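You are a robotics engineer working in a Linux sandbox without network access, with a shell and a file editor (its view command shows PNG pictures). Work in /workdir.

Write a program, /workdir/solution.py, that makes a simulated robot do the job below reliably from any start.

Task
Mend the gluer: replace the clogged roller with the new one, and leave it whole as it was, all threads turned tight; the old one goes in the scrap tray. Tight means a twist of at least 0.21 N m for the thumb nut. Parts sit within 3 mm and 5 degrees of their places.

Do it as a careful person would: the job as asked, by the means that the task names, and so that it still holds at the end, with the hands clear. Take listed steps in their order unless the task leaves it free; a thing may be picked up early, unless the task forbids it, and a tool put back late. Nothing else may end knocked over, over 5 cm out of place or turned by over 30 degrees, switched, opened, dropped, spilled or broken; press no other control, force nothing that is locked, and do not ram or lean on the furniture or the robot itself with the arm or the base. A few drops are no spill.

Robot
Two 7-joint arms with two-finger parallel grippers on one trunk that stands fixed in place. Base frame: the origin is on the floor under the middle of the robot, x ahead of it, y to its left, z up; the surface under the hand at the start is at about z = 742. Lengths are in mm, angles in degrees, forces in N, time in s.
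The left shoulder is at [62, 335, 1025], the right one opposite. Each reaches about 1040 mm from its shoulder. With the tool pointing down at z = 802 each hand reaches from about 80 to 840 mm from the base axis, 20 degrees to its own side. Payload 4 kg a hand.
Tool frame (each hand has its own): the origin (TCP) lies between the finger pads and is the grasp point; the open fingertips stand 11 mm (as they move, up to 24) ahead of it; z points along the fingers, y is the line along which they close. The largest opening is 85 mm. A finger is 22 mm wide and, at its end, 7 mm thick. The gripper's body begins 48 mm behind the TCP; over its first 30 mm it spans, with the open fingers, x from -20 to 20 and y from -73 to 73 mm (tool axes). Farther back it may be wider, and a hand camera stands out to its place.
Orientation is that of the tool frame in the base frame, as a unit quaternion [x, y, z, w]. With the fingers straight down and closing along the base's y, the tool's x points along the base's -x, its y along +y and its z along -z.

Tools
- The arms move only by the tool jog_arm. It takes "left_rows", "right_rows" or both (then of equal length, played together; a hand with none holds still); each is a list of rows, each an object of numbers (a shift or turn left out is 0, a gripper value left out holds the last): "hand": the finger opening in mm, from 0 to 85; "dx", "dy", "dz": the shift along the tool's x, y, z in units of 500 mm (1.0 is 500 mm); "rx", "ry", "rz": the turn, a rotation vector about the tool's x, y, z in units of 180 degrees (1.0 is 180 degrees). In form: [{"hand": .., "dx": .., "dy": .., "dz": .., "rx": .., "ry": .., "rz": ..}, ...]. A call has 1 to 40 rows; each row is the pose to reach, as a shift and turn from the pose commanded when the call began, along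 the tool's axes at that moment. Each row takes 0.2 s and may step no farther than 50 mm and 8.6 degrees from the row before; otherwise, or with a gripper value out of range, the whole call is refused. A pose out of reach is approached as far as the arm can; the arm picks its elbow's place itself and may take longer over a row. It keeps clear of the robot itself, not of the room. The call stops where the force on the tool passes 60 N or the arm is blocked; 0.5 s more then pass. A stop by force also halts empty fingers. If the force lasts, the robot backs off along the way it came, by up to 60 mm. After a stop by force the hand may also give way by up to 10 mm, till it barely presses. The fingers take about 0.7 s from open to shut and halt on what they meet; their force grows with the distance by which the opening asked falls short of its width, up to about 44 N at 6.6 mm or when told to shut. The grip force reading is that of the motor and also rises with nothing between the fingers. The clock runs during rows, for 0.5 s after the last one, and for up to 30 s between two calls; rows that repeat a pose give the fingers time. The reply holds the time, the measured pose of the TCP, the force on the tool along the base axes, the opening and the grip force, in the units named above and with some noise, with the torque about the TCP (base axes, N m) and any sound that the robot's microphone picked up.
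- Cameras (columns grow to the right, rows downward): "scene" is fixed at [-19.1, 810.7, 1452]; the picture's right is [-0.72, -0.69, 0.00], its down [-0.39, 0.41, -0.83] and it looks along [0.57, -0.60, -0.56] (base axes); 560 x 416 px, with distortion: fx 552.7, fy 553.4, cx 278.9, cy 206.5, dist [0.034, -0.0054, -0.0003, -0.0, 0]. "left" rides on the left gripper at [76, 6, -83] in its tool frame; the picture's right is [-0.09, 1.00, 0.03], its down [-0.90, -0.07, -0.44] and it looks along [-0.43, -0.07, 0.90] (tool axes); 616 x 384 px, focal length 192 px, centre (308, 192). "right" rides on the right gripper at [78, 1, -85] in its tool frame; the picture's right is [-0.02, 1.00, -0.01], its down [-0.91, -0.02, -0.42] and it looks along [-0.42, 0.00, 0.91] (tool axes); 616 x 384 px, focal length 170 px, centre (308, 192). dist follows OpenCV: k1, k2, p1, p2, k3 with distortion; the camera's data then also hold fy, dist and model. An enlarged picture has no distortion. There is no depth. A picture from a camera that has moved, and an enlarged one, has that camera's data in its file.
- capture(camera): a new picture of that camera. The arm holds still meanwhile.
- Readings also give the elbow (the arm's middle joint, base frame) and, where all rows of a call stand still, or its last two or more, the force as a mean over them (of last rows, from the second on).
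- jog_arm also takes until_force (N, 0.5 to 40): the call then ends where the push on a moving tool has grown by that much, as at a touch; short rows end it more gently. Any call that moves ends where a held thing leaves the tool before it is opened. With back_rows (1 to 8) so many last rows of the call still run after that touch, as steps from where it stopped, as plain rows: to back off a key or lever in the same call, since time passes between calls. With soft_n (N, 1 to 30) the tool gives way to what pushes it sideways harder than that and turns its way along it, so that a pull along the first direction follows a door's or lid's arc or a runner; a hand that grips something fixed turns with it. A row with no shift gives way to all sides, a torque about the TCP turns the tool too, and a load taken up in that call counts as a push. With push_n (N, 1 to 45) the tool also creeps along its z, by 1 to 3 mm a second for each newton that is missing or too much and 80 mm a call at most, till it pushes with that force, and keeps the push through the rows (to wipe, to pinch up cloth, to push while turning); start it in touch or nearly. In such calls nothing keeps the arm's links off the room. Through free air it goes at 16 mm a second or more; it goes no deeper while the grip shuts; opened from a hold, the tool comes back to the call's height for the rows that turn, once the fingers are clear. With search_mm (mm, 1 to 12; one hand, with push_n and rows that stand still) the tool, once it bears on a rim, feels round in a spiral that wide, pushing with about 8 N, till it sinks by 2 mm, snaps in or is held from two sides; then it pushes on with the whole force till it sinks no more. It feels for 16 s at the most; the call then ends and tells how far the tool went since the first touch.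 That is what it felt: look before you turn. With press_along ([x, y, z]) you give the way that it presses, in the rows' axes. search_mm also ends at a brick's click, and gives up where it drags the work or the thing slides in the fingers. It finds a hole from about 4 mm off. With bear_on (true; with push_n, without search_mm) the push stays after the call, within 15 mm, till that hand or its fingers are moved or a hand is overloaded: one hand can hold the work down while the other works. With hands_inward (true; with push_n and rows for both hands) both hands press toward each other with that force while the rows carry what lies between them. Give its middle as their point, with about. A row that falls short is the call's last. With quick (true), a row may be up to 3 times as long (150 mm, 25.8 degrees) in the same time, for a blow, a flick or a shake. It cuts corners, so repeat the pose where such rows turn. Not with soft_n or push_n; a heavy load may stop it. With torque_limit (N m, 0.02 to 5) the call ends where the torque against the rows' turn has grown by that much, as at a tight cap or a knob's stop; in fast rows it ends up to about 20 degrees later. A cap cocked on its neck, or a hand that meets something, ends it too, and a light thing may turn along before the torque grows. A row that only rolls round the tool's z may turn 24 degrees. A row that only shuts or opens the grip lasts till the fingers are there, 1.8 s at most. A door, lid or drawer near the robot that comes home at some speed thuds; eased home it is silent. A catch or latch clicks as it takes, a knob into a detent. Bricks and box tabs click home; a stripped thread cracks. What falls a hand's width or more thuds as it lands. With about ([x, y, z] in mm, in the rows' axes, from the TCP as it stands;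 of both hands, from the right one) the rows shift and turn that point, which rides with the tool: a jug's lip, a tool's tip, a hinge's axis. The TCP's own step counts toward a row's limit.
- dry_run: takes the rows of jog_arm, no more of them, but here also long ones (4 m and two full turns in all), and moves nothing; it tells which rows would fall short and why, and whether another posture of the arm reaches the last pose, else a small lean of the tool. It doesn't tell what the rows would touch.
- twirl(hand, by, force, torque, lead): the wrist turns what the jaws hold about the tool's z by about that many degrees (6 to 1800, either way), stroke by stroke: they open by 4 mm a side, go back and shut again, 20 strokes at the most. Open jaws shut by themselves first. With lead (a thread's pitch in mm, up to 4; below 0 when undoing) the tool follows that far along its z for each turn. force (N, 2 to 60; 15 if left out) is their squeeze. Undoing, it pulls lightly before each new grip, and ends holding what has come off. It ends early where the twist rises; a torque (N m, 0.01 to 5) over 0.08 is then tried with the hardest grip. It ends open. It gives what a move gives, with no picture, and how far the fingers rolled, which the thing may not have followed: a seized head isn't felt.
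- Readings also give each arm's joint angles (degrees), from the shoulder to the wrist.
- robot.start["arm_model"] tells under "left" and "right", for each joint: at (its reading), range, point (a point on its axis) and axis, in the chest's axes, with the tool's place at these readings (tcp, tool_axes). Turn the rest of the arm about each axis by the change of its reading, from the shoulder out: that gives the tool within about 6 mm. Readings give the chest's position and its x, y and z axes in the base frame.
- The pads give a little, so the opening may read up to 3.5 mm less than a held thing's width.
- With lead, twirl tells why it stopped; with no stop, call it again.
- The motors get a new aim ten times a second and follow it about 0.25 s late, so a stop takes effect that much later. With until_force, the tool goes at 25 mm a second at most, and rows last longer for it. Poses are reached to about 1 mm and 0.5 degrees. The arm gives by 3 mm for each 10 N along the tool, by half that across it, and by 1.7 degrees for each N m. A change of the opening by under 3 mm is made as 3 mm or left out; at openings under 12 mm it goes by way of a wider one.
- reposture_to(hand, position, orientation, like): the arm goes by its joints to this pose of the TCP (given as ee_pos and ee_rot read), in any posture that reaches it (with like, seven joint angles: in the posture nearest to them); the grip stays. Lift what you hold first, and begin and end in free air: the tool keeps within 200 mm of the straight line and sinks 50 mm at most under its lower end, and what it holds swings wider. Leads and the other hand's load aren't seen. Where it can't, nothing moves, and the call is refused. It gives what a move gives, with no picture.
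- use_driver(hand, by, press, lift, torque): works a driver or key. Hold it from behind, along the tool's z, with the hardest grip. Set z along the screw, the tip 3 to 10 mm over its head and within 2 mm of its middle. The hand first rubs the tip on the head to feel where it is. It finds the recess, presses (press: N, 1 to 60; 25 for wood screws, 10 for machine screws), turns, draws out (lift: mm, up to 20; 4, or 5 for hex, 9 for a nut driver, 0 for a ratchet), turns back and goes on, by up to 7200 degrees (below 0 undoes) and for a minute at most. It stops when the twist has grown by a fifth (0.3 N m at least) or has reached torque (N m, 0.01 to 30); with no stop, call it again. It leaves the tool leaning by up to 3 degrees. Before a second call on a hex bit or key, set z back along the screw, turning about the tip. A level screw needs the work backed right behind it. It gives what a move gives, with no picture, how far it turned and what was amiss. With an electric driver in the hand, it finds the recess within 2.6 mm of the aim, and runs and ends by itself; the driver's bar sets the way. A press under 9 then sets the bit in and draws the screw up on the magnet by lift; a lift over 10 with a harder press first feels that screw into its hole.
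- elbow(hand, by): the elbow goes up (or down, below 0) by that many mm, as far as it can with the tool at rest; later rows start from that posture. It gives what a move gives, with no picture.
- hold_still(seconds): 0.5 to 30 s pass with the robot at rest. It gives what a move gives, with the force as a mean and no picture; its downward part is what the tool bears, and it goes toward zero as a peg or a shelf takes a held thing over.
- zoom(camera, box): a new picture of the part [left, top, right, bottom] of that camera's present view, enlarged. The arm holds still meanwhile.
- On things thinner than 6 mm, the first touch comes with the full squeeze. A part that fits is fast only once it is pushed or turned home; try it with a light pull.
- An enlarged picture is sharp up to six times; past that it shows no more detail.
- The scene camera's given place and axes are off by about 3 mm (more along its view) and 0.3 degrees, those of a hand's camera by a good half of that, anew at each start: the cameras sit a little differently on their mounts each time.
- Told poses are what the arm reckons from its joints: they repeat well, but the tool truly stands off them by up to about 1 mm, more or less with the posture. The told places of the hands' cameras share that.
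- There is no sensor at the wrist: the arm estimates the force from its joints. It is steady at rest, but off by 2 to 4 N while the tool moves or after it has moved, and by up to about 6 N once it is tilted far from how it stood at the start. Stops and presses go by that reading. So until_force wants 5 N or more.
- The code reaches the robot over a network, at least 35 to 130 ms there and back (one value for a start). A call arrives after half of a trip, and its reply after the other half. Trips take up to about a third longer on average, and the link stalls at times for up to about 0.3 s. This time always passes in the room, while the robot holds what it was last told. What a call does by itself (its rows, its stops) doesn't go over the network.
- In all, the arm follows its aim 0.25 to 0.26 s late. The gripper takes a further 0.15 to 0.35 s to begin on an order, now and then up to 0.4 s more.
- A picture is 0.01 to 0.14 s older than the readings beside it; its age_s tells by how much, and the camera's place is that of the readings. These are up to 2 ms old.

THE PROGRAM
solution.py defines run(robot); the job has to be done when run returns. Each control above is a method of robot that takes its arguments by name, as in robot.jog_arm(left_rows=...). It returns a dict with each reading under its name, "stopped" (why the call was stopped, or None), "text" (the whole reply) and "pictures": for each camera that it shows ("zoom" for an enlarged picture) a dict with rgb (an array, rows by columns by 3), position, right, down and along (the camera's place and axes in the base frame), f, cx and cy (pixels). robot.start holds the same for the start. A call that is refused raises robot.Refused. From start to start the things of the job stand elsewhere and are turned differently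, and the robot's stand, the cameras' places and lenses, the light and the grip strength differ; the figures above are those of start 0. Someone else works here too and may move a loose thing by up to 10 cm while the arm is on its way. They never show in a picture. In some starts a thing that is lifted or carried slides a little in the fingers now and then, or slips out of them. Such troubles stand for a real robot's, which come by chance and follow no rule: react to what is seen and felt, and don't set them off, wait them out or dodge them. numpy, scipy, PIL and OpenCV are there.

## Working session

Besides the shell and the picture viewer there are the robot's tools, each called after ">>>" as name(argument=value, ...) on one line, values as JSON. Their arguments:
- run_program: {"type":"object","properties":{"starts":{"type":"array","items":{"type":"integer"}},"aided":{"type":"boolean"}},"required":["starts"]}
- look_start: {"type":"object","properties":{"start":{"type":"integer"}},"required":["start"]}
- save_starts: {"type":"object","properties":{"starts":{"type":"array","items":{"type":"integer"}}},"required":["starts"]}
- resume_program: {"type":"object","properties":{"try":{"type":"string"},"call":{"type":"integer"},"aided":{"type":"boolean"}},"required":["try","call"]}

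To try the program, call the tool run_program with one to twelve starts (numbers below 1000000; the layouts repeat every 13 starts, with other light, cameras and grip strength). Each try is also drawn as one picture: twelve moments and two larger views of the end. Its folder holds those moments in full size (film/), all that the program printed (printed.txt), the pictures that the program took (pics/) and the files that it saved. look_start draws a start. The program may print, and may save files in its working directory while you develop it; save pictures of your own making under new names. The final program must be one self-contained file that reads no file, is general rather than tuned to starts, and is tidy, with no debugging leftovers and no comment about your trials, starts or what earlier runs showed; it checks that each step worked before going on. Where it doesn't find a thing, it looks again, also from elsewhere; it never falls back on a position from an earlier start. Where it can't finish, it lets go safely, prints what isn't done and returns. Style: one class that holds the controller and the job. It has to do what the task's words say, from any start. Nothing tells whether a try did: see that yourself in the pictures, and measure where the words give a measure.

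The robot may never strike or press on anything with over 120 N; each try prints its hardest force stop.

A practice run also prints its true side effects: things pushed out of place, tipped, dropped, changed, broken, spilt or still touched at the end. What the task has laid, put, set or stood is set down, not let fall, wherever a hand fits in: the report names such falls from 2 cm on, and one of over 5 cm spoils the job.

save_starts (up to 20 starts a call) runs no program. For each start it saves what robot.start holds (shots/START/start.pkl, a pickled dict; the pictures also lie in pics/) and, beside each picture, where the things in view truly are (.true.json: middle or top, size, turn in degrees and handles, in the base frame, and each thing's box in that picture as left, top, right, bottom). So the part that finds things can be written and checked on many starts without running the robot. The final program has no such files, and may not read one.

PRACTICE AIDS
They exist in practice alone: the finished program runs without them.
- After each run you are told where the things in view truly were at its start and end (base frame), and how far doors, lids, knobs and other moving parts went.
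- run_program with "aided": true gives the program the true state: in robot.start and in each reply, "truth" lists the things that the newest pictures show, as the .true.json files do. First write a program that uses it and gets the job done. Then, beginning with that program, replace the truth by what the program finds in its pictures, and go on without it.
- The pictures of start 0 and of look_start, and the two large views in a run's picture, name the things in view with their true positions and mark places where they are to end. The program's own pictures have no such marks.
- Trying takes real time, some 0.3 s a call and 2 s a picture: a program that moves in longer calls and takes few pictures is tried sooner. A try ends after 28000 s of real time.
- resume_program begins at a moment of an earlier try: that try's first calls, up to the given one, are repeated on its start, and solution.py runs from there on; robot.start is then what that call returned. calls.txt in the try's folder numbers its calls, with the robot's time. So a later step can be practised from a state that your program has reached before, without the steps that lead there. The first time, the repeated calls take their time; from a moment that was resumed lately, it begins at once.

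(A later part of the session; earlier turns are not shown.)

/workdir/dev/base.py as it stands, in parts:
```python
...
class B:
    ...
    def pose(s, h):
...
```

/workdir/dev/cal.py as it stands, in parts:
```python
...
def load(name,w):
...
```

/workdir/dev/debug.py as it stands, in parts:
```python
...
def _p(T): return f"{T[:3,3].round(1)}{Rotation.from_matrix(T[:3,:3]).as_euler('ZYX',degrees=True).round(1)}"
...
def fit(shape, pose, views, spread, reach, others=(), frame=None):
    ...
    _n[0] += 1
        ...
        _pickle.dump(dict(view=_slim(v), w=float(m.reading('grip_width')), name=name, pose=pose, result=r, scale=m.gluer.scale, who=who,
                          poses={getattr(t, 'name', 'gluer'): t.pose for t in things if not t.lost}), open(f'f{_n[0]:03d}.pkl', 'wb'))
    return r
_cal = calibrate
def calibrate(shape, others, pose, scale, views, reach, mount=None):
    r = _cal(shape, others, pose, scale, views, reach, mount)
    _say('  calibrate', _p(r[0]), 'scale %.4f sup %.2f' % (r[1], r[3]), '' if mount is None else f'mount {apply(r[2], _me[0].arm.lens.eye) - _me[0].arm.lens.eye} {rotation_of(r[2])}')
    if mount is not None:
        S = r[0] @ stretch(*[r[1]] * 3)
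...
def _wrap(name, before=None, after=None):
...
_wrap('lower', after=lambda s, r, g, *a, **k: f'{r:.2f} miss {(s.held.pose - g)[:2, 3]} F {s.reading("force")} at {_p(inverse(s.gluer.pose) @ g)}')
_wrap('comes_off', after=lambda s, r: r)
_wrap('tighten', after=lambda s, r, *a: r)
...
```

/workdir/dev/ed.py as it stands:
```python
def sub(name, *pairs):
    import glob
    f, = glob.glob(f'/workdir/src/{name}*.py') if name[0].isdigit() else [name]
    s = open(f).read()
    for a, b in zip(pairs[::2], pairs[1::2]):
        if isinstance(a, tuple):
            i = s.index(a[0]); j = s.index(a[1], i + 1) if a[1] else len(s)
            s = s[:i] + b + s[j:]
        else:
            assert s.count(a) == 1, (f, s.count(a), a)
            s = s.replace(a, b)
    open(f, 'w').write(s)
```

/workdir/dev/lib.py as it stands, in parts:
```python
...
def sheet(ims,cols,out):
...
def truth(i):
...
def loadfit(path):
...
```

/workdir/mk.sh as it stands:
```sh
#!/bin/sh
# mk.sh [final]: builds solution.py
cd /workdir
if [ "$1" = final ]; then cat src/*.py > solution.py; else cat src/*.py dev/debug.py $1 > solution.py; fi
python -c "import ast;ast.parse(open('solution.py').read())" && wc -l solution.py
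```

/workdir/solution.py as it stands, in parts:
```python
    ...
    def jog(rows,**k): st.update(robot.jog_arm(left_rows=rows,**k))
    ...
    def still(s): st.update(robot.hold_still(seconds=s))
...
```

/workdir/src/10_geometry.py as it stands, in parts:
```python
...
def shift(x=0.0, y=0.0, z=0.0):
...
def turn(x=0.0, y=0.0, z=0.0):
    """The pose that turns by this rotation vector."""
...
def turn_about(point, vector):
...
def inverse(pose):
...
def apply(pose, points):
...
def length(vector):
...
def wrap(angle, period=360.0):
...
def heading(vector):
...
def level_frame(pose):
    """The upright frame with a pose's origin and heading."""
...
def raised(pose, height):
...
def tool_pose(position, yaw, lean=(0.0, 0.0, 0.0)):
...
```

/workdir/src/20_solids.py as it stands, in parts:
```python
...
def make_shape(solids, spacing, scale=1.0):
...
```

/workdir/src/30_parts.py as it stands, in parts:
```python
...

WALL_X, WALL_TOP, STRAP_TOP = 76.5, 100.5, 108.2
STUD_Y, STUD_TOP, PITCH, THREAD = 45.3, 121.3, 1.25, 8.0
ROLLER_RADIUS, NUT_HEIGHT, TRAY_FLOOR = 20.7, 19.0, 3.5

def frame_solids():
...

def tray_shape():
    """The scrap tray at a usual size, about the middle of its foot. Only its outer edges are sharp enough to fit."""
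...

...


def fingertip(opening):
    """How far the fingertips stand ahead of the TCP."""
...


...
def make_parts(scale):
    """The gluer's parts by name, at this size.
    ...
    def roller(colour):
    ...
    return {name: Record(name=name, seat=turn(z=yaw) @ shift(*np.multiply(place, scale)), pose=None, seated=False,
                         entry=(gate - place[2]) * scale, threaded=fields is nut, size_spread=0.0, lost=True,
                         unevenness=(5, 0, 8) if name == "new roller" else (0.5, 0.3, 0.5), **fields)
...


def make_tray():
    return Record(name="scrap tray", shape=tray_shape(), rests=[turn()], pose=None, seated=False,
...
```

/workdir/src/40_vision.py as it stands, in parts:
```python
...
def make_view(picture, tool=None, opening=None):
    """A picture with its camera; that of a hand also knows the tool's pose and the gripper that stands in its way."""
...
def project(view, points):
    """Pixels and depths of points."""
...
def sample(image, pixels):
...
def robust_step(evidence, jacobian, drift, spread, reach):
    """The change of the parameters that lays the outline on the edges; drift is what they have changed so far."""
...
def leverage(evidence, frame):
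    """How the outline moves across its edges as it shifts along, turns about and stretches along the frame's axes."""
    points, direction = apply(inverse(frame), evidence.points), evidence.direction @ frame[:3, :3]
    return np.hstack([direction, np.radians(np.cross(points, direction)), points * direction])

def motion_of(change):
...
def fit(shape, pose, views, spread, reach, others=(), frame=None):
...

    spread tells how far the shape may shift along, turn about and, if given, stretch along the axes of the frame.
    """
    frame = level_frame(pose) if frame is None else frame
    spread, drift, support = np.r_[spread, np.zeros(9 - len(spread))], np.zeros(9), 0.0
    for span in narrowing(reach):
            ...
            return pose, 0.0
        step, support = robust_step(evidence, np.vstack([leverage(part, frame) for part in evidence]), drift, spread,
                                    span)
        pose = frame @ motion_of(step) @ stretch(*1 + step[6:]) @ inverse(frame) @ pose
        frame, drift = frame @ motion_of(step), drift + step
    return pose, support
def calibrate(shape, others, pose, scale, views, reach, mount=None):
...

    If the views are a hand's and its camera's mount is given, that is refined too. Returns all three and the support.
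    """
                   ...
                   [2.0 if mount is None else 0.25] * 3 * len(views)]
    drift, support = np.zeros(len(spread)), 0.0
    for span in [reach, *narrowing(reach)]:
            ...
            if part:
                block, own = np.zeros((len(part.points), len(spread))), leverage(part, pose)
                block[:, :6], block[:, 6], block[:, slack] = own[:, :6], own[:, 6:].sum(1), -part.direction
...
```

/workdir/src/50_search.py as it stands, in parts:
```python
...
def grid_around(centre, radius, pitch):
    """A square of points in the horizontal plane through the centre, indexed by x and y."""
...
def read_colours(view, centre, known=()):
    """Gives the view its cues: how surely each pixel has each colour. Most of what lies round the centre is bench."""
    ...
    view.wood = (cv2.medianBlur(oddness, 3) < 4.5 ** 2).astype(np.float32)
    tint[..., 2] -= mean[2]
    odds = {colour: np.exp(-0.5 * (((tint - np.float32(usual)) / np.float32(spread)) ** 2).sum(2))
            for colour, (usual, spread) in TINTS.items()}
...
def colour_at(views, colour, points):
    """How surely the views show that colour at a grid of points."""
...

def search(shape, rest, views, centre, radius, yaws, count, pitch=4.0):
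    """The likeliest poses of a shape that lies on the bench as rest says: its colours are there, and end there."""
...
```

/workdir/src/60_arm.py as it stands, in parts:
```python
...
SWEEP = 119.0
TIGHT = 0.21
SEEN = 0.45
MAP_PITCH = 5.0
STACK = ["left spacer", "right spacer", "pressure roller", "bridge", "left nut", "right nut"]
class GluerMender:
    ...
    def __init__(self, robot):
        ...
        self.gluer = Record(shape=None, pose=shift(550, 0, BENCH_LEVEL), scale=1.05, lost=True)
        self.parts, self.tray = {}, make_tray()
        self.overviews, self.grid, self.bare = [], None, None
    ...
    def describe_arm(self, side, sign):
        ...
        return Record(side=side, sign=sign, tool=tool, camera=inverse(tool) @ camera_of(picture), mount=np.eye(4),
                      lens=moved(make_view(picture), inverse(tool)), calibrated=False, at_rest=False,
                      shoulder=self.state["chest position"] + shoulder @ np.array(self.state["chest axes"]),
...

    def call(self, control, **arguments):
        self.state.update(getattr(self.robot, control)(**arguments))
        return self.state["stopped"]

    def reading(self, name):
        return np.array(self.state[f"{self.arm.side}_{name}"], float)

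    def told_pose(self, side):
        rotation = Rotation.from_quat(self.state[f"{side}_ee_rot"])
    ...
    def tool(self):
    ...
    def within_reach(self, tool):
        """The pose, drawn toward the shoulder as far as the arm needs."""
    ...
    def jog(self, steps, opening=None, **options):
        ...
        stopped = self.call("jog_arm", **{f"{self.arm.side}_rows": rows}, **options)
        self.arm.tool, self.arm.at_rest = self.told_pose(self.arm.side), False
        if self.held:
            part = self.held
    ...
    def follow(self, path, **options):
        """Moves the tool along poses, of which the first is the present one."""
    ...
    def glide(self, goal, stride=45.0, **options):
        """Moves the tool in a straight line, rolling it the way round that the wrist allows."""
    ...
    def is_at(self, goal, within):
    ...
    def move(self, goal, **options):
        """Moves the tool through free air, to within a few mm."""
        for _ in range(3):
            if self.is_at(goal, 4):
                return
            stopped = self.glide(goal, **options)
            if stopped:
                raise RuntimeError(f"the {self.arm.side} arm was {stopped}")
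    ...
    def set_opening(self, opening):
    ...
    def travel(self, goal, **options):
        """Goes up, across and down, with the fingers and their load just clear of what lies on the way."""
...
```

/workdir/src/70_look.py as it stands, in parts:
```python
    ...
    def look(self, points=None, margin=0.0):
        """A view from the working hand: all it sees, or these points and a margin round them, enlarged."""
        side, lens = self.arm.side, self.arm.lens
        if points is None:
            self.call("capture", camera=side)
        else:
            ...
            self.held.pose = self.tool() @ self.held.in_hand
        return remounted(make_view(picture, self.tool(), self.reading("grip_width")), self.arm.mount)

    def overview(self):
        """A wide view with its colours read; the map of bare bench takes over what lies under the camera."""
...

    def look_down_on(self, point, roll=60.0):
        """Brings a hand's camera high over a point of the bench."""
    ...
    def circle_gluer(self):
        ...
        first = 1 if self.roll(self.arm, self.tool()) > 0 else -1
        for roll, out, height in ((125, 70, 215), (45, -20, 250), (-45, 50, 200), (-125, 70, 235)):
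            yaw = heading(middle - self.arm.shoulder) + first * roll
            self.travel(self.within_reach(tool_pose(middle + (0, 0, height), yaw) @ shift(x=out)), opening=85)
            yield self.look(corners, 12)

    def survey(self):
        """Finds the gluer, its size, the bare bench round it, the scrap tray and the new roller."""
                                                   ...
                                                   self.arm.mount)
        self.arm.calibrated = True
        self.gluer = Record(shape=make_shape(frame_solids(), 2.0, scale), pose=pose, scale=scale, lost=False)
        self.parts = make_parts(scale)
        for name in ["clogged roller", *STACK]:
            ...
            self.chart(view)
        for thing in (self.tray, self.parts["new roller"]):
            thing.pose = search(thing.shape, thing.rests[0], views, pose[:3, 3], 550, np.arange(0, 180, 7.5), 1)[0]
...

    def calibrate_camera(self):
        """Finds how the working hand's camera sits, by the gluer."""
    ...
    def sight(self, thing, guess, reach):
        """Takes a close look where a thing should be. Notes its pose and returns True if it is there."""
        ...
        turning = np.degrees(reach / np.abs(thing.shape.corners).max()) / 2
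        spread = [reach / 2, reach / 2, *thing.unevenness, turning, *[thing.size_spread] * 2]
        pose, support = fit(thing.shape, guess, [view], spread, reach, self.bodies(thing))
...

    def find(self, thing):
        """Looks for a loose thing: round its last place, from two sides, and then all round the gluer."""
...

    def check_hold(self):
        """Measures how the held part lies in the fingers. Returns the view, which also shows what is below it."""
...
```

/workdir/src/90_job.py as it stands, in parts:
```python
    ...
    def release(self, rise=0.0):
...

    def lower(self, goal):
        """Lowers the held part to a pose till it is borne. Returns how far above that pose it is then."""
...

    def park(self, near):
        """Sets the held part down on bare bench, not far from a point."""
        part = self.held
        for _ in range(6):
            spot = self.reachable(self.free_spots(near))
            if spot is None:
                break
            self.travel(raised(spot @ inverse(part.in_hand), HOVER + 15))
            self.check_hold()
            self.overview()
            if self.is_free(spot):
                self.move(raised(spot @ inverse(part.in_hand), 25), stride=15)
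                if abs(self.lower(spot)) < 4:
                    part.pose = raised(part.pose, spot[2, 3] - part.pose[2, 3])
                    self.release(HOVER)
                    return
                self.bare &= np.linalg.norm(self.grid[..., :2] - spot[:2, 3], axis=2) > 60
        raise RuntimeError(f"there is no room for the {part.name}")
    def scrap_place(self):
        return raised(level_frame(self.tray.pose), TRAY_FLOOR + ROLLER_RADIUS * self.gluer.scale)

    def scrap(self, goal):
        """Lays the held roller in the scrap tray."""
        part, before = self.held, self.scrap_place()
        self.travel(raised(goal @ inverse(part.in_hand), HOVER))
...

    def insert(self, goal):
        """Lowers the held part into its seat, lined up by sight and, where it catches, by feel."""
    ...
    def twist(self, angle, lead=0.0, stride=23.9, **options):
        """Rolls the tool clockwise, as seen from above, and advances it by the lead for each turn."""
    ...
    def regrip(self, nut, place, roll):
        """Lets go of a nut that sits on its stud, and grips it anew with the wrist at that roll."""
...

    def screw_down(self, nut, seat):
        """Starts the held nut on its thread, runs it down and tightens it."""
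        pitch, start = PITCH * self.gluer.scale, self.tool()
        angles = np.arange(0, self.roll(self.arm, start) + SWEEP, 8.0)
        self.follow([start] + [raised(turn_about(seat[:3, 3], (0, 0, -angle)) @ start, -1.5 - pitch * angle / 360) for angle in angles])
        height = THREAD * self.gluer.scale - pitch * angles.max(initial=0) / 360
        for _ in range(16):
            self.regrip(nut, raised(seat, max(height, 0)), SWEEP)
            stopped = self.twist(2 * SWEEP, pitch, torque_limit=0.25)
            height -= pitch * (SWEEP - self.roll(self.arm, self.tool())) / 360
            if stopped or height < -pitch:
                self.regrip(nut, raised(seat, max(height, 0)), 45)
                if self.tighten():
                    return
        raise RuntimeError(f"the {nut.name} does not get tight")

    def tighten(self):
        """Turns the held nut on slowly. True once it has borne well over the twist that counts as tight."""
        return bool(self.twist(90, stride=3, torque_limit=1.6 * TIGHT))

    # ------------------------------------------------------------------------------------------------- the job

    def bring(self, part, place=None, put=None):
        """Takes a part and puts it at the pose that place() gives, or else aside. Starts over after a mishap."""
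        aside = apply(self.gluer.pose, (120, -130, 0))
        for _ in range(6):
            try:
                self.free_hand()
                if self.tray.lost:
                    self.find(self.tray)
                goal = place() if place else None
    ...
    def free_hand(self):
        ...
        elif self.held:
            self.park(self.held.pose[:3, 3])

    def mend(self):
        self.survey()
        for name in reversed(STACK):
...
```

>>> resume_program(try="013_start0", call=507)

```text
start 0: the program ran to its end; ended at 983 s after 74 calls; force stops 0; side effects: gr nut is still touched; picture: runs/014_start0/film.png
truly, at the start (base frame, mm): new roller middle [411.0, 304.0, 763.0], turned -180.0 degrees; pressure roller middle [450.0, 155.0, 833.0], turned -90.0 degrees; spacer block middle [451.0, 68.0, 811.0], turned -90.0 degrees; spacer block middle [450.0, 242.0, 811.0], turned 90.0 degrees; bridge bar middle [451.0, 155.0, 858.0], turned -90.0 degrees; thumb nut middle [496.0, 78.0, 860.0], turned -90.0 degrees; thumb nut middle [405.0, 231.0, 861.0], turned -1.0 degrees; clogged roller middle [451.0, 155.0, 789.0], turned -90.0 degrees; scrap tray top [522.0, -133.0, 746.0], turned -101.0 degrees; roller cradle middle [498.0, 482.0, 748.0], turned -101.0 degrees; scrap tray middle [522.0, -133.0, 761.0], turned -101.0 degrees; leaflet middle [739.0, 380.0, 866.0], turned -91.0 degrees
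truly, at the end (base frame, mm): new roller middle [451.0, 155.0, 789.0], turned -90.0 degrees; pressure roller middle [451.0, 154.0, 833.0], turned -90.0 degrees; spacer block middle [451.0, 67.0, 811.0], turned -90.0 degrees; spacer block middle [450.0, 243.0, 811.0], turned 90.0 degrees; bridge bar middle [452.0, 154.0, 858.0], turned -89.0 degrees; thumb nut middle [496.0, 78.0, 860.0], turned -84.0 degrees; thumb nut middle [405.0, 231.0, 860.0], turned -84.0 degrees; clogged roller middle [525.0, -132.0, 767.0], turned -101.0 degrees; scrap tray top [522.0, -133.0, 746.0], turned -101.0 degrees; scrap tray middle [522.0, -133.0, 761.0], turned -101.0 degrees; right pegged last middle [501.0, -705.0, 782.0], turned 3.0 degrees; right punched insole middle [311.0, -746.0, 758.0], turned -88.0 degrees; leaflet middle [739.0, 380.0, 866.0], turned -91.0 degrees; insole rest middle [316.0, -746.0, 749.0], turned 0.0 degrees; left pegged last middle [502.0, -800.0, 782.0], turned -3.0 degrees; roller cradle middle [498.0, 482.0, 748.0], turned -101.0 degrees
```

```bash
cd /workdir && cat $(ls -d runs/* | tail -1)/log.txt
```

```text
start t 871.2 yaw -53.90 z 881.5 M [-0.1, 0.23, 0.24] F [0.7, 0.6, 0.5] w 26.7 j7 36.9 stopped in row 24 (l 
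 open t 872.4 yaw -53.90 z 881.5 M [-0.12, 0.25, 0.25] F [0.8, 0.3, 0.4] w 40.5 j7 36.9  
 still t 873.4 yaw -53.90 z 881.5 M [-0.12, 0.26, 0.25] F [0.8, 0.2, 0.5] w 40.5 j7 36.9  
 still t 875.0 yaw -53.90 z 881.5 M [-0.12, 0.25, 0.26] F [0.8, 0.3, 0.5] w 40.5 j7 36.9  
grip t 878.1 yaw 46.30 z 881.3 M [-0.38, 0.07, 0.2] F [1.0, 0.7, 0.7] w 26.0 j7 -26.9  
 twisted t 880.0 yaw -54.00 z 880.8 M [0.21, -0.11, 0.12] F [-0.4, -2.5, 1.6] w 26.0 j7 30.6  
 still t 881.0 yaw -53.74 z 880.8 M [0.22, -0.11, 0.14] F [-0.4, -2.0, 1.6] w 26.0 j7 30.5  
 still t 882.6 yaw -53.74 z 880.8 M [0.21, -0.08, 0.15] F [-0.2, -1.8, 1.5] w 26.0 j7 30.4  
 open t 883.7 yaw -53.59 z 880.8 M [-0.18, 0.1, 0.14] F [0.5, 0.3, 2.1] w 40.0 j7 30.9  
 still t 884.8 yaw -53.74 z 880.7 M [-0.19, 0.11, 0.13] F [0.5, 0.3, 2.2] w 40.0 j7 30.9  
 still t 886.3 yaw -53.74 z 880.8 M [-0.18, 0.12, 0.13] F [0.5, 0.3, 2.2] w 40.0 j7 30.9  
grip t 889.5 yaw 46.16 z 881.2 M [-0.25, 0.22, 0.06] F [1.9, -1.1, 1.1] w 26.7 j7 -29.9  
 twisted t 891.4 yaw -54.00 z 880.7 M [-0.06, -0.12, 0.06] F [0.4, -2.5, 0.0] w 26.7 j7 24.7  
 still t 892.4 yaw -53.74 z 880.7 M [-0.07, -0.14, 0.06] F [0.9, -2.5, 0.1] w 26.7 j7 24.6  
 still t 894.0 yaw -53.74 z 880.7 M [-0.09, -0.16, 0.05] F [1.4, -2.8, 0.0] w 26.7 j7 24.6  
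 open t 895.3 yaw -53.74 z 880.7 M [-0.23, 0.1, 0.09] F [0.6, 0.4, 0.1] w 40.5 j7 25.1  
 still t 896.4 yaw -53.74 z 880.9 M [-0.2, 0.09, 0.09] F [0.5, 0.3, 0.0] w 40.5 j7 25.1  
 still t 897.9 yaw -53.74 z 880.8 M [-0.22, 0.08, 0.09] F [0.5, 0.4, 0.0] w 40.5 j7 25.1  
grip t 901.0 yaw 46.16 z 881.5 M [-0.09, 0.32, 0.04] F [2.9, -0.8, 1.5] w 26.7 j7 -33.8  
 twisted t 902.9 yaw -54.00 z 881.0 M [0.01, -0.39, 0.1] F [-1.9, -0.8, 0.2] w 26.7 j7 18.9  
 still t 903.9 yaw -53.74 z 881.0 M [0.01, -0.4, 0.12] F [-1.8, -0.5, 0.1] w 26.7 j7 18.8  
 still t 905.5 yaw -53.74 z 881.0 M [0.0, -0.37, 0.12] F [-1.8, -0.2, 0.1] w 26.7 j7 18.7  
 open t 906.6 yaw -53.74 z 881.0 M [-0.14, 0.0, 0.16] F [0.5, 0.0, 0.3] w 40.5 j7 19.1  
 still t 907.7 yaw -53.74 z 881.0 M [-0.12, -0.01, 0.15] F [0.4, -0.1, 0.2] w 40.5 j7 19.1  
 still t 909.2 yaw -53.74 z 881.0 M [-0.11, 0.01, 0.16] F [0.5, -0.1, 0.3] w 40.5 j7 19.1  
grip t 913.6 yaw 46.31 z 880.8 M [-0.18, 0.13, 0.2] F [4.3, -1.2, 0.4] w 26.0 j7 -38.2  
 twisted t 915.5 yaw -53.74 z 880.3 M [-0.18, 0.07, 0.14] F [3.7, -3.1, 0.4] w 26.0 j7 13.5  
 still t 916.5 yaw -53.74 z 880.3 M [-0.13, 0.09, 0.15] F [3.8, -3.4, 0.4] w 26.0 j7 13.6  
 still t 918.1 yaw -53.74 z 880.3 M [-0.12, 0.1, 0.11] F [3.8, -3.4, 0.5] w 26.0 j7 13.6  
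 open t 920.1 yaw -53.90 z 880.3 M [-0.19, 0.38, 0.13] F [0.9, 0.1, 0.5] w 40.0 j7 13.6  
 still t 921.1 yaw -53.90 z 880.3 M [-0.2, 0.39, 0.12] F [1.0, 0.1, 0.5] w 40.0 j7 13.6  
 still t 922.7 yaw -53.90 z 880.3 M [-0.18, 0.4, 0.13] F [1.0, 0.1, 0.4] w 40.0 j7 13.6  
grip t 925.7 yaw 46.16 z 880.1 M [0.03, 0.17, 0.29] F [1.5, -1.6, 0.5] w 26.7 j7 -43.0  
 twisted t 927.6 yaw -53.90 z 879.6 M [0.15, 0.13, 0.13] F [2.7, -2.6, 0.8] w 26.7 j7 7.8  
 still t 928.6 yaw -53.74 z 879.6 M [0.13, 0.09, 0.12] F [3.0, -3.1, 0.7] w 26.7 j7 7.6  
 still t 930.2 yaw -53.59 z 879.6 M [0.11, 0.08, 0.12] F [3.0, -3.1, 0.7] w 26.7 j7 7.6  
 open t 931.4 yaw -53.59 z 880.0 M [-0.24, 0.29, 0.16] F [1.1, 1.0, 0.7] w 40.5 j7 8.2  
 still t 932.4 yaw -53.59 z 879.8 M [-0.24, 0.3, 0.17] F [1.2, 0.9, 0.8] w 40.5 j7 8.2  
 still t 934.0 yaw -53.59 z 879.9 M [-0.24, 0.29, 0.18] F [1.1, 0.9, 0.8] w 40.5 j7 8.2  
grip t 937.0 yaw 46.31 z 880.6 M [-0.25, 0.22, 0.04] F [2.3, 0.2, 1.3] w 26.7 j7 -48.7  
 twisted t 938.9 yaw -54.10 z 880.3 M [-0.36, -0.12, 0.19] F [1.5, -1.0, -0.9] w 26.7 j7 2.5  
 still t 939.9 yaw -54.00 z 880.3 M [-0.4, -0.11, 0.17] F [1.6, -1.1, -0.9] w 26.7 j7 2.4  
 still t 941.5 yaw -53.90 z 880.3 M [-0.37, -0.15, 0.18] F [1.6, -1.2, -0.9] w 26.7 j7 2.3  
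 open t 942.7 yaw -53.90 z 879.9 M [-0.44, 0.09, 0.09] F [-0.2, 0.7, -0.7] w 40.5 j7 2.8  
 still t 943.7 yaw -53.90 z 879.9 M [-0.44, 0.1, 0.09] F [-0.2, 0.7, -0.7] w 40.5 j7 2.8  
 still t 945.3 yaw -53.90 z 879.9 M [-0.44, 0.07, 0.09] F [-0.3, 0.7, -0.6] w 40.5 j7 2.8  
grip t 948.5 yaw 45.90 z 879.8 M [0.0, 0.09, 0.14] F [1.5, -2.4, -0.6] w 26.0 j7 -53.7  
 twisted t 950.4 yaw -53.34 z 879.7 M [0.0, -0.13, 0.54] F [-2.9, 0.6, 0.0] w 26.7 j7 -3.4  
 still t 951.4 yaw -53.75 z 879.7 M [-0.18, 0.17, 0.28] F [-3.4, 1.8, 1.2] w 26.7 j7 -3.0  
 still t 953.0 yaw -53.90 z 879.8 M [-0.17, 0.09, 0.36] F [-3.2, 1.5, 0.2] w 26.7 j7 -2.9  
 open t 954.1 yaw -53.90 z 879.0 M [0.05, 0.06, 0.17] F [-0.2, -1.2, -0.3] w 40.5 j7 -2.9  
 still t 955.2 yaw -53.90 z 879.1 M [0.03, 0.06, 0.18] F [-0.2, -1.1, -0.2] w 40.5 j7 -2.9  
 still t 956.8 yaw -53.90 z 879.1 M [0.04, 0.07, 0.17] F [-0.2, -1.1, -0.2] w 40.5 j7 -2.9  
grip t 959.8 yaw 46.05 z 879.4 M [-0.29, 0.08, 0.3] F [1.6, -1.0, 1.6] w 26.5 j7 -59.7  
 twisted t 961.7 yaw -53.23 z 879.6 M [0.25, 0.02, 0.28] F [-1.8, 0.1, 1.4] w 26.7 j7 -8.9  
 still t 962.7 yaw -53.49 z 879.6 M [0.05, 0.09, 0.28] F [-0.6, -0.3, 1.1] w 26.7 j7 -8.6  
 still t 964.3 yaw -53.74 z 879.6 M [0.14, 0.01, 0.31] F [-0.4, -0.8, 0.9] w 26.7 j7 -8.5  
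 still3 t 967.9 yaw -53.74 z 879.6 M [0.12, 0.05, 0.06] F [-0.2, -0.5, 1.7] w 26.7 j7 -8.4  
 open t 969.2 yaw -53.74 z 879.5 M [0.19, 0.16, 0.07] F [0.0, -1.6, -0.9] w 40.5 j7 -8.4  
 still t 970.3 yaw -53.74 z 879.6 M [0.2, 0.16, 0.08] F [0.0, -1.6, -1.0] w 40.5 j7 -8.4  
 still t 971.8 yaw -53.74 z 879.6 M [0.21, 0.16, 0.08] F [0.0, -1.7, -0.9] w 40.5 j7 -8.4  
grip t 974.9 yaw 46.41 z 879.1 M [0.19, 0.36, 0.06] F [3.1, -2.7, 0.4] w 26.5 j7 -65.3  
 twisted t 976.7 yaw -53.23 z 879.7 M [-0.15, -0.1, 0.42] F [-4.0, 1.8, 1.5] w 26.7 j7 -13.8  
 still t 977.8 yaw -53.49 z 879.7 M [-0.27, -0.12, 0.24] F [-3.7, 1.8, 1.8] w 26.7 j7 -13.6  
 still t 979.3 yaw -53.74 z 879.7 M [-0.33, 0.09, 0.34] F [-3.2, 1.6, 1.3] w 26.7 j7 -13.4  
 still3 t 982.9 yaw -53.74 z 879.7 M [-0.17, -0.27, 0.13] F [-4.0, 2.0, 1.9] w 26.7 j7 -13.3  
clock: 982.9
left_ee_pos: [496.0, 79.6, 879.7]
left_ee_rot: [0.892, -0.452, -0.005, -0.003]
left_force: [-4.0, 2.0, 1.9]
left_mean force: [-3.64, 2.04, 2.31]
left_moment: [-0.17, -0.27, 0.13]
left_grip_width: 26.7
left_grasp_force: 43.5
left_joint angles: [-2.5, 51.8, -62.3, 87.0, 47.3, 71.2, -13.3]
left_elbow: [387.0, 353.0, 1288.8]
right_ee_pos: [343.8, -564.1, 1094.5]
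right_ee_rot: [0.767, -0.642, -0.001, 0.0]
right_force: [-0.3, 0.1, -1.4]
right_mean force: [-0.28, 0.04, -1.34]
right_moment: [-0.02, -0.39, 0.13]
right_grip_width: 85.3
right_grasp_force: 0.0
right_joint angles: [-1.9, 8.7, 45.0, 90.4, -6.1, 83.6, -32.6]
right_elbow: [128.0, -339.9, 1440.0]
chest position: [-0.0, 0.1, 1024.8]
chest axes: [[1.0, 0.0, 0.0001], [0.0, 1.0, 0.0], [-0.0001, 0.0, 1.0]]
```

```bash
cd /workdir && grep -H "scrap tray" runs/012_start{4,6,9,11}/log.txt | grep fit | cut -c1-140; python dev/m.py v/a.png 2 1 runs/012_start{4,6,9,11}/f001.jpg; python - <<'EOF'
exec(open('/workdir/dev/lib.py').read())
for i in range(13):
    t,G,s=truth(i); tr=t['scrap tray']; print(i,'%.3f'%s,tr['size'],apply(inverse(G),tr['centre']).round(),round(wrap(tr['yaw']-heading(G[:3,0]),180)), G[:2,3].round(), round(heading(G[:3,0])), 'new',apply(inverse(G),t['new roller']['centre']).round())
EOF
```

```text
runs/012_start4/log.txt:[18 34]   fit1 sight scrap tray reach 12 sup 0.90 d [-1.8  -2.61 -0.34 -0.   -0.   -1.58]
runs/012_start6/log.txt:[19 36]   fit1 sight scrap tray reach 12 sup 0.63 d [-0.97  3.58 -0.16 -0.    0.   -2.5 ]
runs/012_start9/log.txt:[17 32]   fit1 sight scrap tray reach 12 sup 0.71 d [ 4.31  2.71 -0.01  0.    0.   -3.73]
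runs/012_start11/log.txt:[18 33]   fit1 sight scrap tray reach 12 sup 0.87 d [ 2.73 -0.76  0.23  0.    0.   -1.87]
0 0.999 [231.0, 129.0, 38.0] [288.  71.  19.] -11 [451. 155.] -90 new [-149.  -40.   21.]
1 1.008 [222.0, 130.0, 35.0] [270. 110.  18.] -10 [602.  96.] -89 new [ -62. -174.   21.]
2 1.052 [226.0, 122.0, 37.0] [300. 111.  19.] 19 [ 527. -100.] -91 new [-294.   40.   28.]
3 0.990 [224.0, 124.0, 32.0] [292.  71.  17.] -15 [503. 114.] -96 new [-191. -135.   21.]
4 1.016 [242.0, 119.0, 37.0] [313.  84.  20.] -4 [599.  37.] -88 new [-260.  -70.   28.]
5 1.102 [225.0, 117.0, 33.0] [305. 109.  16.] 9 [502. 214.] -89 new [-369.   26.   26.]Traceback (most recent call last):
  File "<stdin>", line 3, in <module>
KeyError: 'scrap tray'
```

View /workdir/v/a.png

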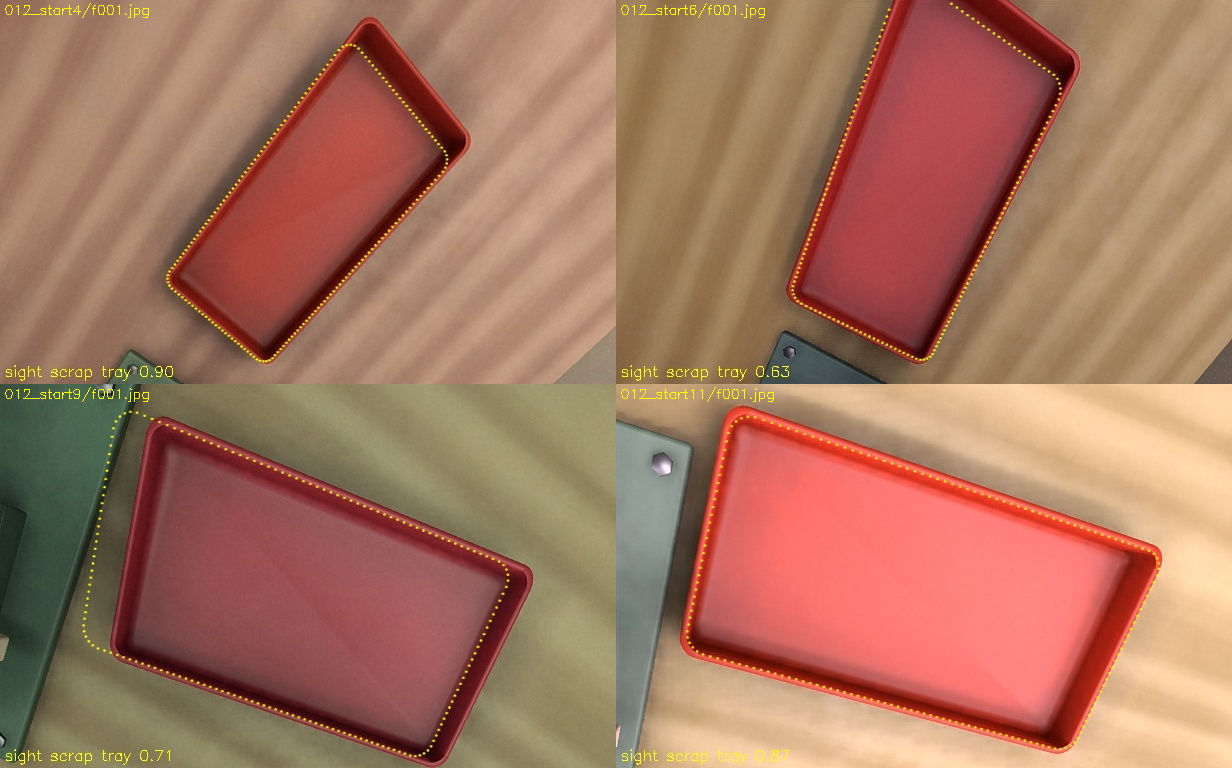

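```bash
cd /workdir && ls runs/012_start4/pics | head -40 | tr '\n' ' '; cat runs/012_start4/pics/$(ls runs/012_start4/pics | grep json | grep -v true | sed -n 13p); cat > dev/t4.py <<'EOF'
exec(open('/workdir/dev/lib.py').read())
def loadpic(p):
    d=json.load(open(p.replace('.png','.json'))); d['rgb']=cv2.imread(p)[:,:,::-1]; return d
ims=[]
for r in sorted(glob.glob('/workdir/runs/01[23]_*')):
    S=Record(**pickle.load(open(r+'/survey.pkl','rb')))
    d=loadfit(r+'/f001.pkl')
    pics=[loadpic(p) for p in sorted(glob.glob(r+'/pics/*.png'))[:16] if 'zoom' not in p and 'scene' not in p]
    p=min(pics,key=lambda p:length(np.array(p['position'])-d.view.eye)+(p['f']>300)*1000)
    v=make_view(p,d.view.tool,85)
    known=[(t.shape,t.pose) for t in (S.gluer,*S.parts.values())]
    read_colours(v,S.gluer.pose[:3,3],known)
    centre=d.pose[:3,3]
    grid=grid_around(centre+(0,0,35),200,2.0)
    c=colour_at([v],RED,grid)
    ims+=[sample(v.rgb,project(v,grid)[0])[:,:,::-1],np.dstack([(c*300).clip(0,255).astype(np.uint8)]*3)]
sheet(ims,8,'/workdir/v/a.png')
EOF
python dev/t4.py
```

```text
000_left.json 000_left.png 000_right.json 000_right.png 000_scene.json 000_scene.png 005_zoom.json 005_zoom.png 006_left.json 006_left.png 009_zoom.json 009_zoom.png 010_left.json 010_left.png 012_zoom.json 012_zoom.png 013_left.json 013_left.png 016_zoom.json 016_zoom.png 017_left.json 017_left.png 021_right.json 021_right.png 022_zoom.json 022_zoom.png 026_left.json 026_left.png 027_zoom.json 027_zoom.png 028_zoom.json 028_zoom.png 031_left.json 031_left.png 032_zoom.json 032_zoom.png 033_zoom.json 033_zoom.png {"position": [718.5, -234.6, 1122.5], "right": [-0.7683, -0.6398, 0.0208], "down": [-0.5884, 0.7187, 0.3706], "along": [-0.252, 0.2725, -0.9286], "f": 408.7, "cx": 267.8, "cy": 392.9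, "age_s": 0.047}
```

View /workdir/v/a.png

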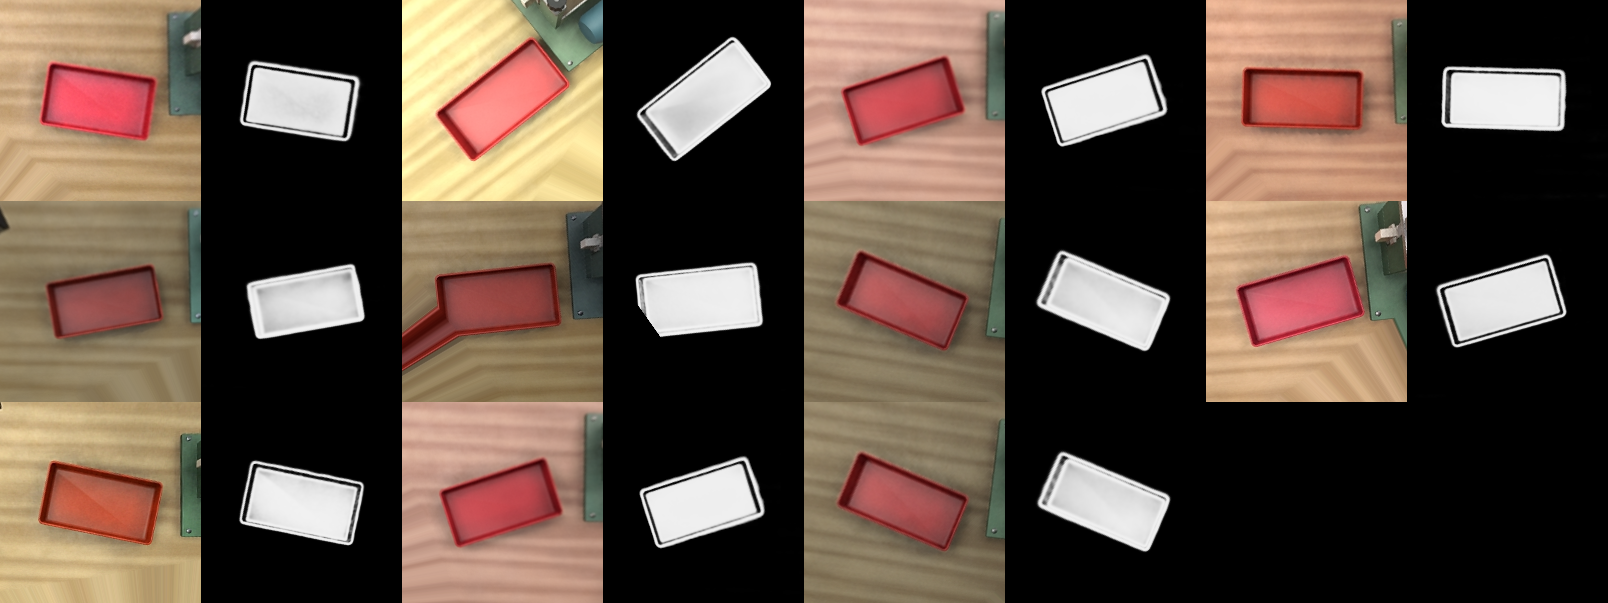

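```bash
cd /workdir && cp -r src /tmp/src_v1 && cat > /tmp/e.py <<'EOF'
import sys; sys.path.insert(0,'/workdir/dev')
from ed import sub
sub('30',
 'WALL_X, WALL_TOP, STRAP_TOP = 76.5, 100.5, 108.2','WALL_X, WALL_TOP, STRAP_TOP, BRIDGE_TOP = 76.5, 100.5, 108.2, 131.6',
 'ROLLER_RADIUS, NUT_HEIGHT, TRAY_FLOOR = 20.7, 19.0, 3.5','ROLLER_RADIUS, NUT_HEIGHT = 20.7, 19.0\nTRAY_FLOOR, TRAY_RIM = 4.0, 35.0',
 ('def tray_shape','def fingertip'),
'''def tray_shape(size=(230, 125)):
    """The scrap tray, about the middle of its foot."""
    x, y = np.divide(size, 2)
    solids = [box((-x, x), (-y, y), (0, TRAY_FLOOR), RED)]
    for side in (1, -1):
        solids += [box((side * (x - 6), side * x), (-y, y), (0, TRAY_RIM), RED),
                   box((-x, x), (side * (y - 6), side * y), (0, TRAY_RIM), RED)]
    return make_shape(solids, 4.0)


''',
 'threaded=fields is nut, size_spread=0.0, lost=True','threaded=fields is nut, lost=True',
 ('def make_tray',None),'')
sub('40',
 '''    spread tells how far the shape may shift along, turn about and, if given, stretch along the axes of the frame.
''','''    spread tells how far the shape may shift along and turn about the axes of the frame.
''',
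 '    spread, drift, support = np.r_[spread, np.zeros(9 - len(spread))], np.zeros(9), 0.0','    drift, support = np.zeros(6), 0.0',
 ('        step, support = robust_step(evidence, np.vstack([leverage(part, frame)','        frame, drift = frame'),
'''        jacobian = np.vstack([leverage(part, frame)[:, :6] for part in evidence])
        step, support = robust_step(evidence, jacobian, drift, spread, span)
        pose = frame @ motion_of(step) @ inverse(frame) @ pose
''',
 '"""How the outline moves across its edges as it shifts along, turns about and stretches along the frame\'s axes."""',
 '"""How the outline moves across its edges as it shifts along and turns about the frame\'s axes, and as it grows."""',
 'return np.hstack([direction, np.radians(np.cross(points, direction)), points * direction])',
 'return np.column_stack([direction, np.radians(np.cross(points, direction)), (points * direction).sum(1)])',
 'def calibrate(shape, others, pose, scale, views, reach, mount=None):','def calibrate(shape, others, pose, scale, views, reach, mount=None, known=False):',
 ('    If the views are a hand','    drift, support = np.zeros(len(spread))'),
'''    If the views are a hand's and its camera's mount is given, that is refined too; if the pose and scale are known
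    already, it is nearly all that changes. Returns all three and the support.
    """
    spread = np.r_[[1, 1, 0, 0, 0, 0.2, 0] if known else [20, 20, 20, 0, 0, 10, 0.1],
                   np.repeat([2.0, 0.25], 3) * (mount is not None), [2.0 if mount is None else 0.25] * 3 * len(views)]
''',
 ('                block, own = np.zeros','                if mount is not None'),
'''                block = np.zeros((len(part.points), len(spread)))
                block[:, :7], block[:, slack] = leverage(part, pose), -part.direction
''')
sub('50',
 '    tint[..., 2] -= mean[2]\n','    tint[..., 0], tint[..., 2] = np.minimum(tint[..., 0], 1), tint[..., 2] - mean[2]\n',
 'def search(',
'''def red_oblong(view, centre):
    """The pose and size of the largest red patch that the view shows at the level of the tray's rim, round a point."""
    grid = grid_around(centre + (0, 0, TRAY_RIM), 300, 2.0)
    red = (colour_at([view], RED, grid) > 0.5).astype(np.uint8)
    patches = cv2.findContours(red, cv2.RETR_EXTERNAL, cv2.CHAIN_APPROX_SIMPLE)[0]
    if not patches:
        return shift(*centre), (0, 0)
    corners = grid[0, 0, :2] + 2.0 * cv2.boxPoints(cv2.minAreaRect(max(patches, key=cv2.contourArea)))[:, ::-1]
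    short, long = sorted(corners[[0, 2]] - corners[1], key=length)
    return shift(*corners.mean(0), centre[2]) @ turn(z=heading(long)), (length(long) - 4, length(short) - 4)


def search(''')
sub('60',
 'self.parts, self.tray = {}, make_tray()','self.tray = Record(shape=tray_shape(), pose=None, lost=True)\n        self.parts = {}',
 'calibrated=False, at_rest=False,','calibrated=False, at_rest=False, steady=True,',
 ('    def call(','    def reading'),
'''    def call(self, control, **arguments):
        try:
            self.state.update(getattr(self.robot, control)(**arguments))
        except self.robot.Refused as refusal:
            raise RuntimeError(f"{control} was refused: {refusal}") from refusal
        return self.state["stopped"]

''',
 '''        self.arm.tool, self.arm.at_rest = self.told_pose(self.arm.side), False
''','''        self.arm.tool, self.arm.at_rest, self.arm.steady = self.told_pose(self.arm.side), False, not np.any(steps)
''',
 '''        for _ in range(3):
            self.follow([self.tool(), raised(goal, 2.5) @ turn(z=1.5), goal, goal, goal])
            if self.is_at(goal, within):
                return
''','''        self.pause()
        for _ in range(3):
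            if not self.is_at(goal, within):
                self.follow([self.tool(), raised(goal, 2.5) @ turn(z=1.5), *[goal] * 4])

    def pause(self):
        """Waits for the arm to stand quite still."""
        if not self.arm.steady:
            self.jog([np.zeros(6)])
''')
sub('70',
 '''        side, lens = self.arm.side, self.arm.lens
''','''        side, lens = self.arm.side, self.arm.lens
        self.pause()
''',
 'def look_down_on(self, point, roll=60.0)','def look_down_on(self, point, roll=80.0)',
 ('        for roll, out, height in ((125','            yield self.look'),
'''        for roll, aside, height in ((100, 90, 250), (100, -90, 205), (-80, 90, 250), (-80, -90, 205)):
            yaw = heading(middle - self.arm.shoulder) + first * roll
            station = tool_pose(middle + (0, 0, height), yaw) @ shift(30, aside)
            self.travel(self.within_reach(station), opening=85)
''',
 ('        self.arm.calibrated = True\n','        self.parts = make_parts(scale)'),
'''        error = self.feel_height(apply(pose, (0, 0, BRIDGE_TOP * scale)), heading(pose[:3, 0]))
        pose, self.arm.mount, self.arm.calibrated = raised(pose, error), raised(self.arm.mount, -error), True
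        self.gluer = Record(shape=make_shape(frame_solids(), 2.0, scale), pose=pose, scale=scale, lost=False)
''',
 ('        for thing in (self.tray, self.parts["new roller"]):','    def calibrate_camera'),
'''        roller = self.parts["new roller"]
        for thing, rest in ((self.tray, turn()), (roller, roller.rests[0])):
            thing.pose = search(thing.shape, rest, views, pose[:3, 3], 550, np.arange(0, 180, 7.5), 1)[0]
        self.find(roller)
        self.find_tray()

    def feel_height(self, point, yaw):
        """Touches a flat top with the shut fingers. Returns how much higher it is than the camera made it."""
        touch = min((tool_pose(point + (0, 0, fingertip(0)), yaw + flip) for flip in (0, 180)),
                    key=lambda tool: abs(self.roll(self.arm, tool)))
        self.travel(raised(touch, 25), opening=0)
        error = self.touch_down(touch, 12)
        self.move(raised(touch, 25))
        if abs(error) > 12:
            raise RuntimeError("the gluer is not to be felt where it was seen")
        return error

''',
 '''                                         self.arm.mount)
        if support''','''                                         self.arm.mount, known=True)
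        if support''',
 ', turning, *[thing.size_spread] * 2]',', turning]',
 ('    def find(','    def check_hold'),
'''    def scan(self, thing):
        """Yields points of the bench with a view of each: a thing's last place from two sides, then all round."""
        thing.lost = True
        around = apply(self.gluer.pose, [(0, -120, 0), (-280, 0, 0), (280, 0, 0), (100, 200, 0)])
        for centre, roll in [(None, 80), (None, -80), *product(around, [80])]:
            centre = np.r_[thing.pose[:2, 3], self.gluer.pose[2, 3]] if centre is None else centre
            self.look_down_on(centre, roll)
            yield centre, self.overview()

    def find_tray(self):
        for centre, view in self.scan(self.tray):
            self.tray.pose, size = red_oblong(view, centre)
            if 205 < size[0] < 275 and 100 < size[1] < 155 and length(self.tray.pose[:3, 3] - centre) < 120:
                self.tray.shape, self.tray.lost = tray_shape(size), False
                return
        raise RuntimeError("the scrap tray is not to be seen")

    def find(self, part):
        for centre, view in self.scan(part):
            for rest in part.rests:
                for guess in search(part.shape, rest, [view], centre, 240, np.arange(0, 360, 10), 2, pitch=3.0):
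                    if self.sight(part, guess, 12):
                        return
        raise RuntimeError(f"the {part.name} is not to be seen")

''')
sub('90',
 ('    def lower(','    def park('),
'''    def touch_down(self, end, doubt=3.0):
        """Lowers the tool toward a pose till it is borne, twice at the same height. Returns how far above it that is."""
        if self.tool()[2, 3] > end[2, 3] + doubt + 3:
            self.glide(raised(end, doubt), stride=4, until_force=7)
        for _ in range(4):
            before = self.tool()[2, 3]
            if not self.glide(raised(end, -doubt - 6), stride=1.2, until_force=6):
                return -np.inf
            if before - self.tool()[2, 3] < 0.6:
                break
        return self.tool()[2, 3] - end[2, 3]

    def lower(self, goal):
        return self.touch_down(goal @ inverse(self.held.in_hand))

''',
 'raised(level_frame(self.tray.pose), TRAY','raised(self.tray.pose, TRAY',
 ('        part, before = self.held, self.scrap_place()','    def insert('),
'''        part = self.held
        self.travel(raised(goal @ inverse(part.in_hand), HOVER))
        self.check_hold()
        self.move(raised(goal @ inverse(part.in_hand), HOVER - 5))
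        if abs(self.lower(goal)) > 6:
            self.tray.lost = True
            raise RuntimeError(f"the {part.name} does not reach the tray's floor")
        self.release(HOVER)
        part.lost = not self.sight(part, part.pose, 10)
        self.find_tray()
        corners = apply(inverse(self.tray.pose) @ part.pose, part.shape.corners)
        if part.lost or (np.abs(corners) > self.tray.shape.corners.max(0))[:, :2].any():
            raise RuntimeError(f"the {part.name} does not lie in the tray")

''',
 ('    def screw_down','    # ------------------------------------------------------------------------------------------------- the job'),
'''    def screw_down(self, nut, seat):
        """Starts the held nut on its thread, runs it down and tightens it."""
        pitch, start = PITCH * self.gluer.scale, self.tool()
        angles = np.arange(0, self.roll(self.arm, start) + SWEEP, 8.0)
        self.follow([start] + [raised(turn_about(seat[:3, 3], (0, 0, -angle)) @ start, -1.5 - pitch * angle / 360)
                               for angle in angles])
        height = THREAD * self.gluer.scale - pitch * angles.max(initial=0) / 360
        for stroke in range(20):
            self.regrip(nut, raised(seat, max(height, 0)), SWEEP)
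            if stroke == 1 and self.comes_off():
                nut.seated = False
                raise RuntimeError(f"the {nut.name} has not caught its thread")
            stopped = self.twist(2 * SWEEP, pitch, torque_limit=TWIST_LIMIT)
            height -= pitch * (SWEEP - self.roll(self.arm, self.tool())) / 360
            if stopped or height < 0:
                self.regrip(nut, raised(seat, max(height, 0)), 60)
                if self.tighten():
                    return
        raise RuntimeError(f"the {nut.name} does not get tight")

    def tighten(self):
        """Turns the held nut on in short goes. It is tight once three more of them end on the twist than run out."""
        count = 0
        while 0 <= count < 3 and self.roll(self.arm, self.tool()) > -SWEEP:
            count += 1 if self.twist(24, stride=4, torque_limit=TWIST_LIMIT) else -1
        return count == 3

''',
 'self.find(self.tray)','self.find_tray()',
 '''            self.park(self.held.pose[:3, 3])
''','''            self.park(self.held.pose[:3, 3])
        elif self.reading("grasp_force") > 10:
            self.set_opening(min(85, self.reading("grip_width") + 14))
''')
sub('60','TIGHT = 0.21\n','TIGHT = 0.21\nTWIST_LIMIT = 1.5 * TIGHT\n')
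sub('/workdir/dev/debug.py',
 '''def calibrate(shape, others, pose, scale, views, reach, mount=None):
    r = _cal(shape, others, pose, scale, views, reach, mount)''','''def calibrate(shape, others, pose, scale, views, reach, mount=None, **k):
    r = _cal(shape, others, pose, scale, views, reach, mount, **k)''',
 "getattr(t, 'name', 'gluer'): t.pose","getattr(t, 'name', 'gluer' if t is m.gluer else 'tray'): t.pose",
 "_wrap('comes_off'","_wrap('find_tray', after=lambda s, r: f'{_p(s.tray.pose)} {s.tray.shape.corners.max(0)*2}')\n_wrap('feel_height', after=lambda s, r, *a: round(r, 2))\n_wrap('comes_off'")
EOF
python /tmp/e.py && ./mk.sh
```

```text
1401 solution.py
```

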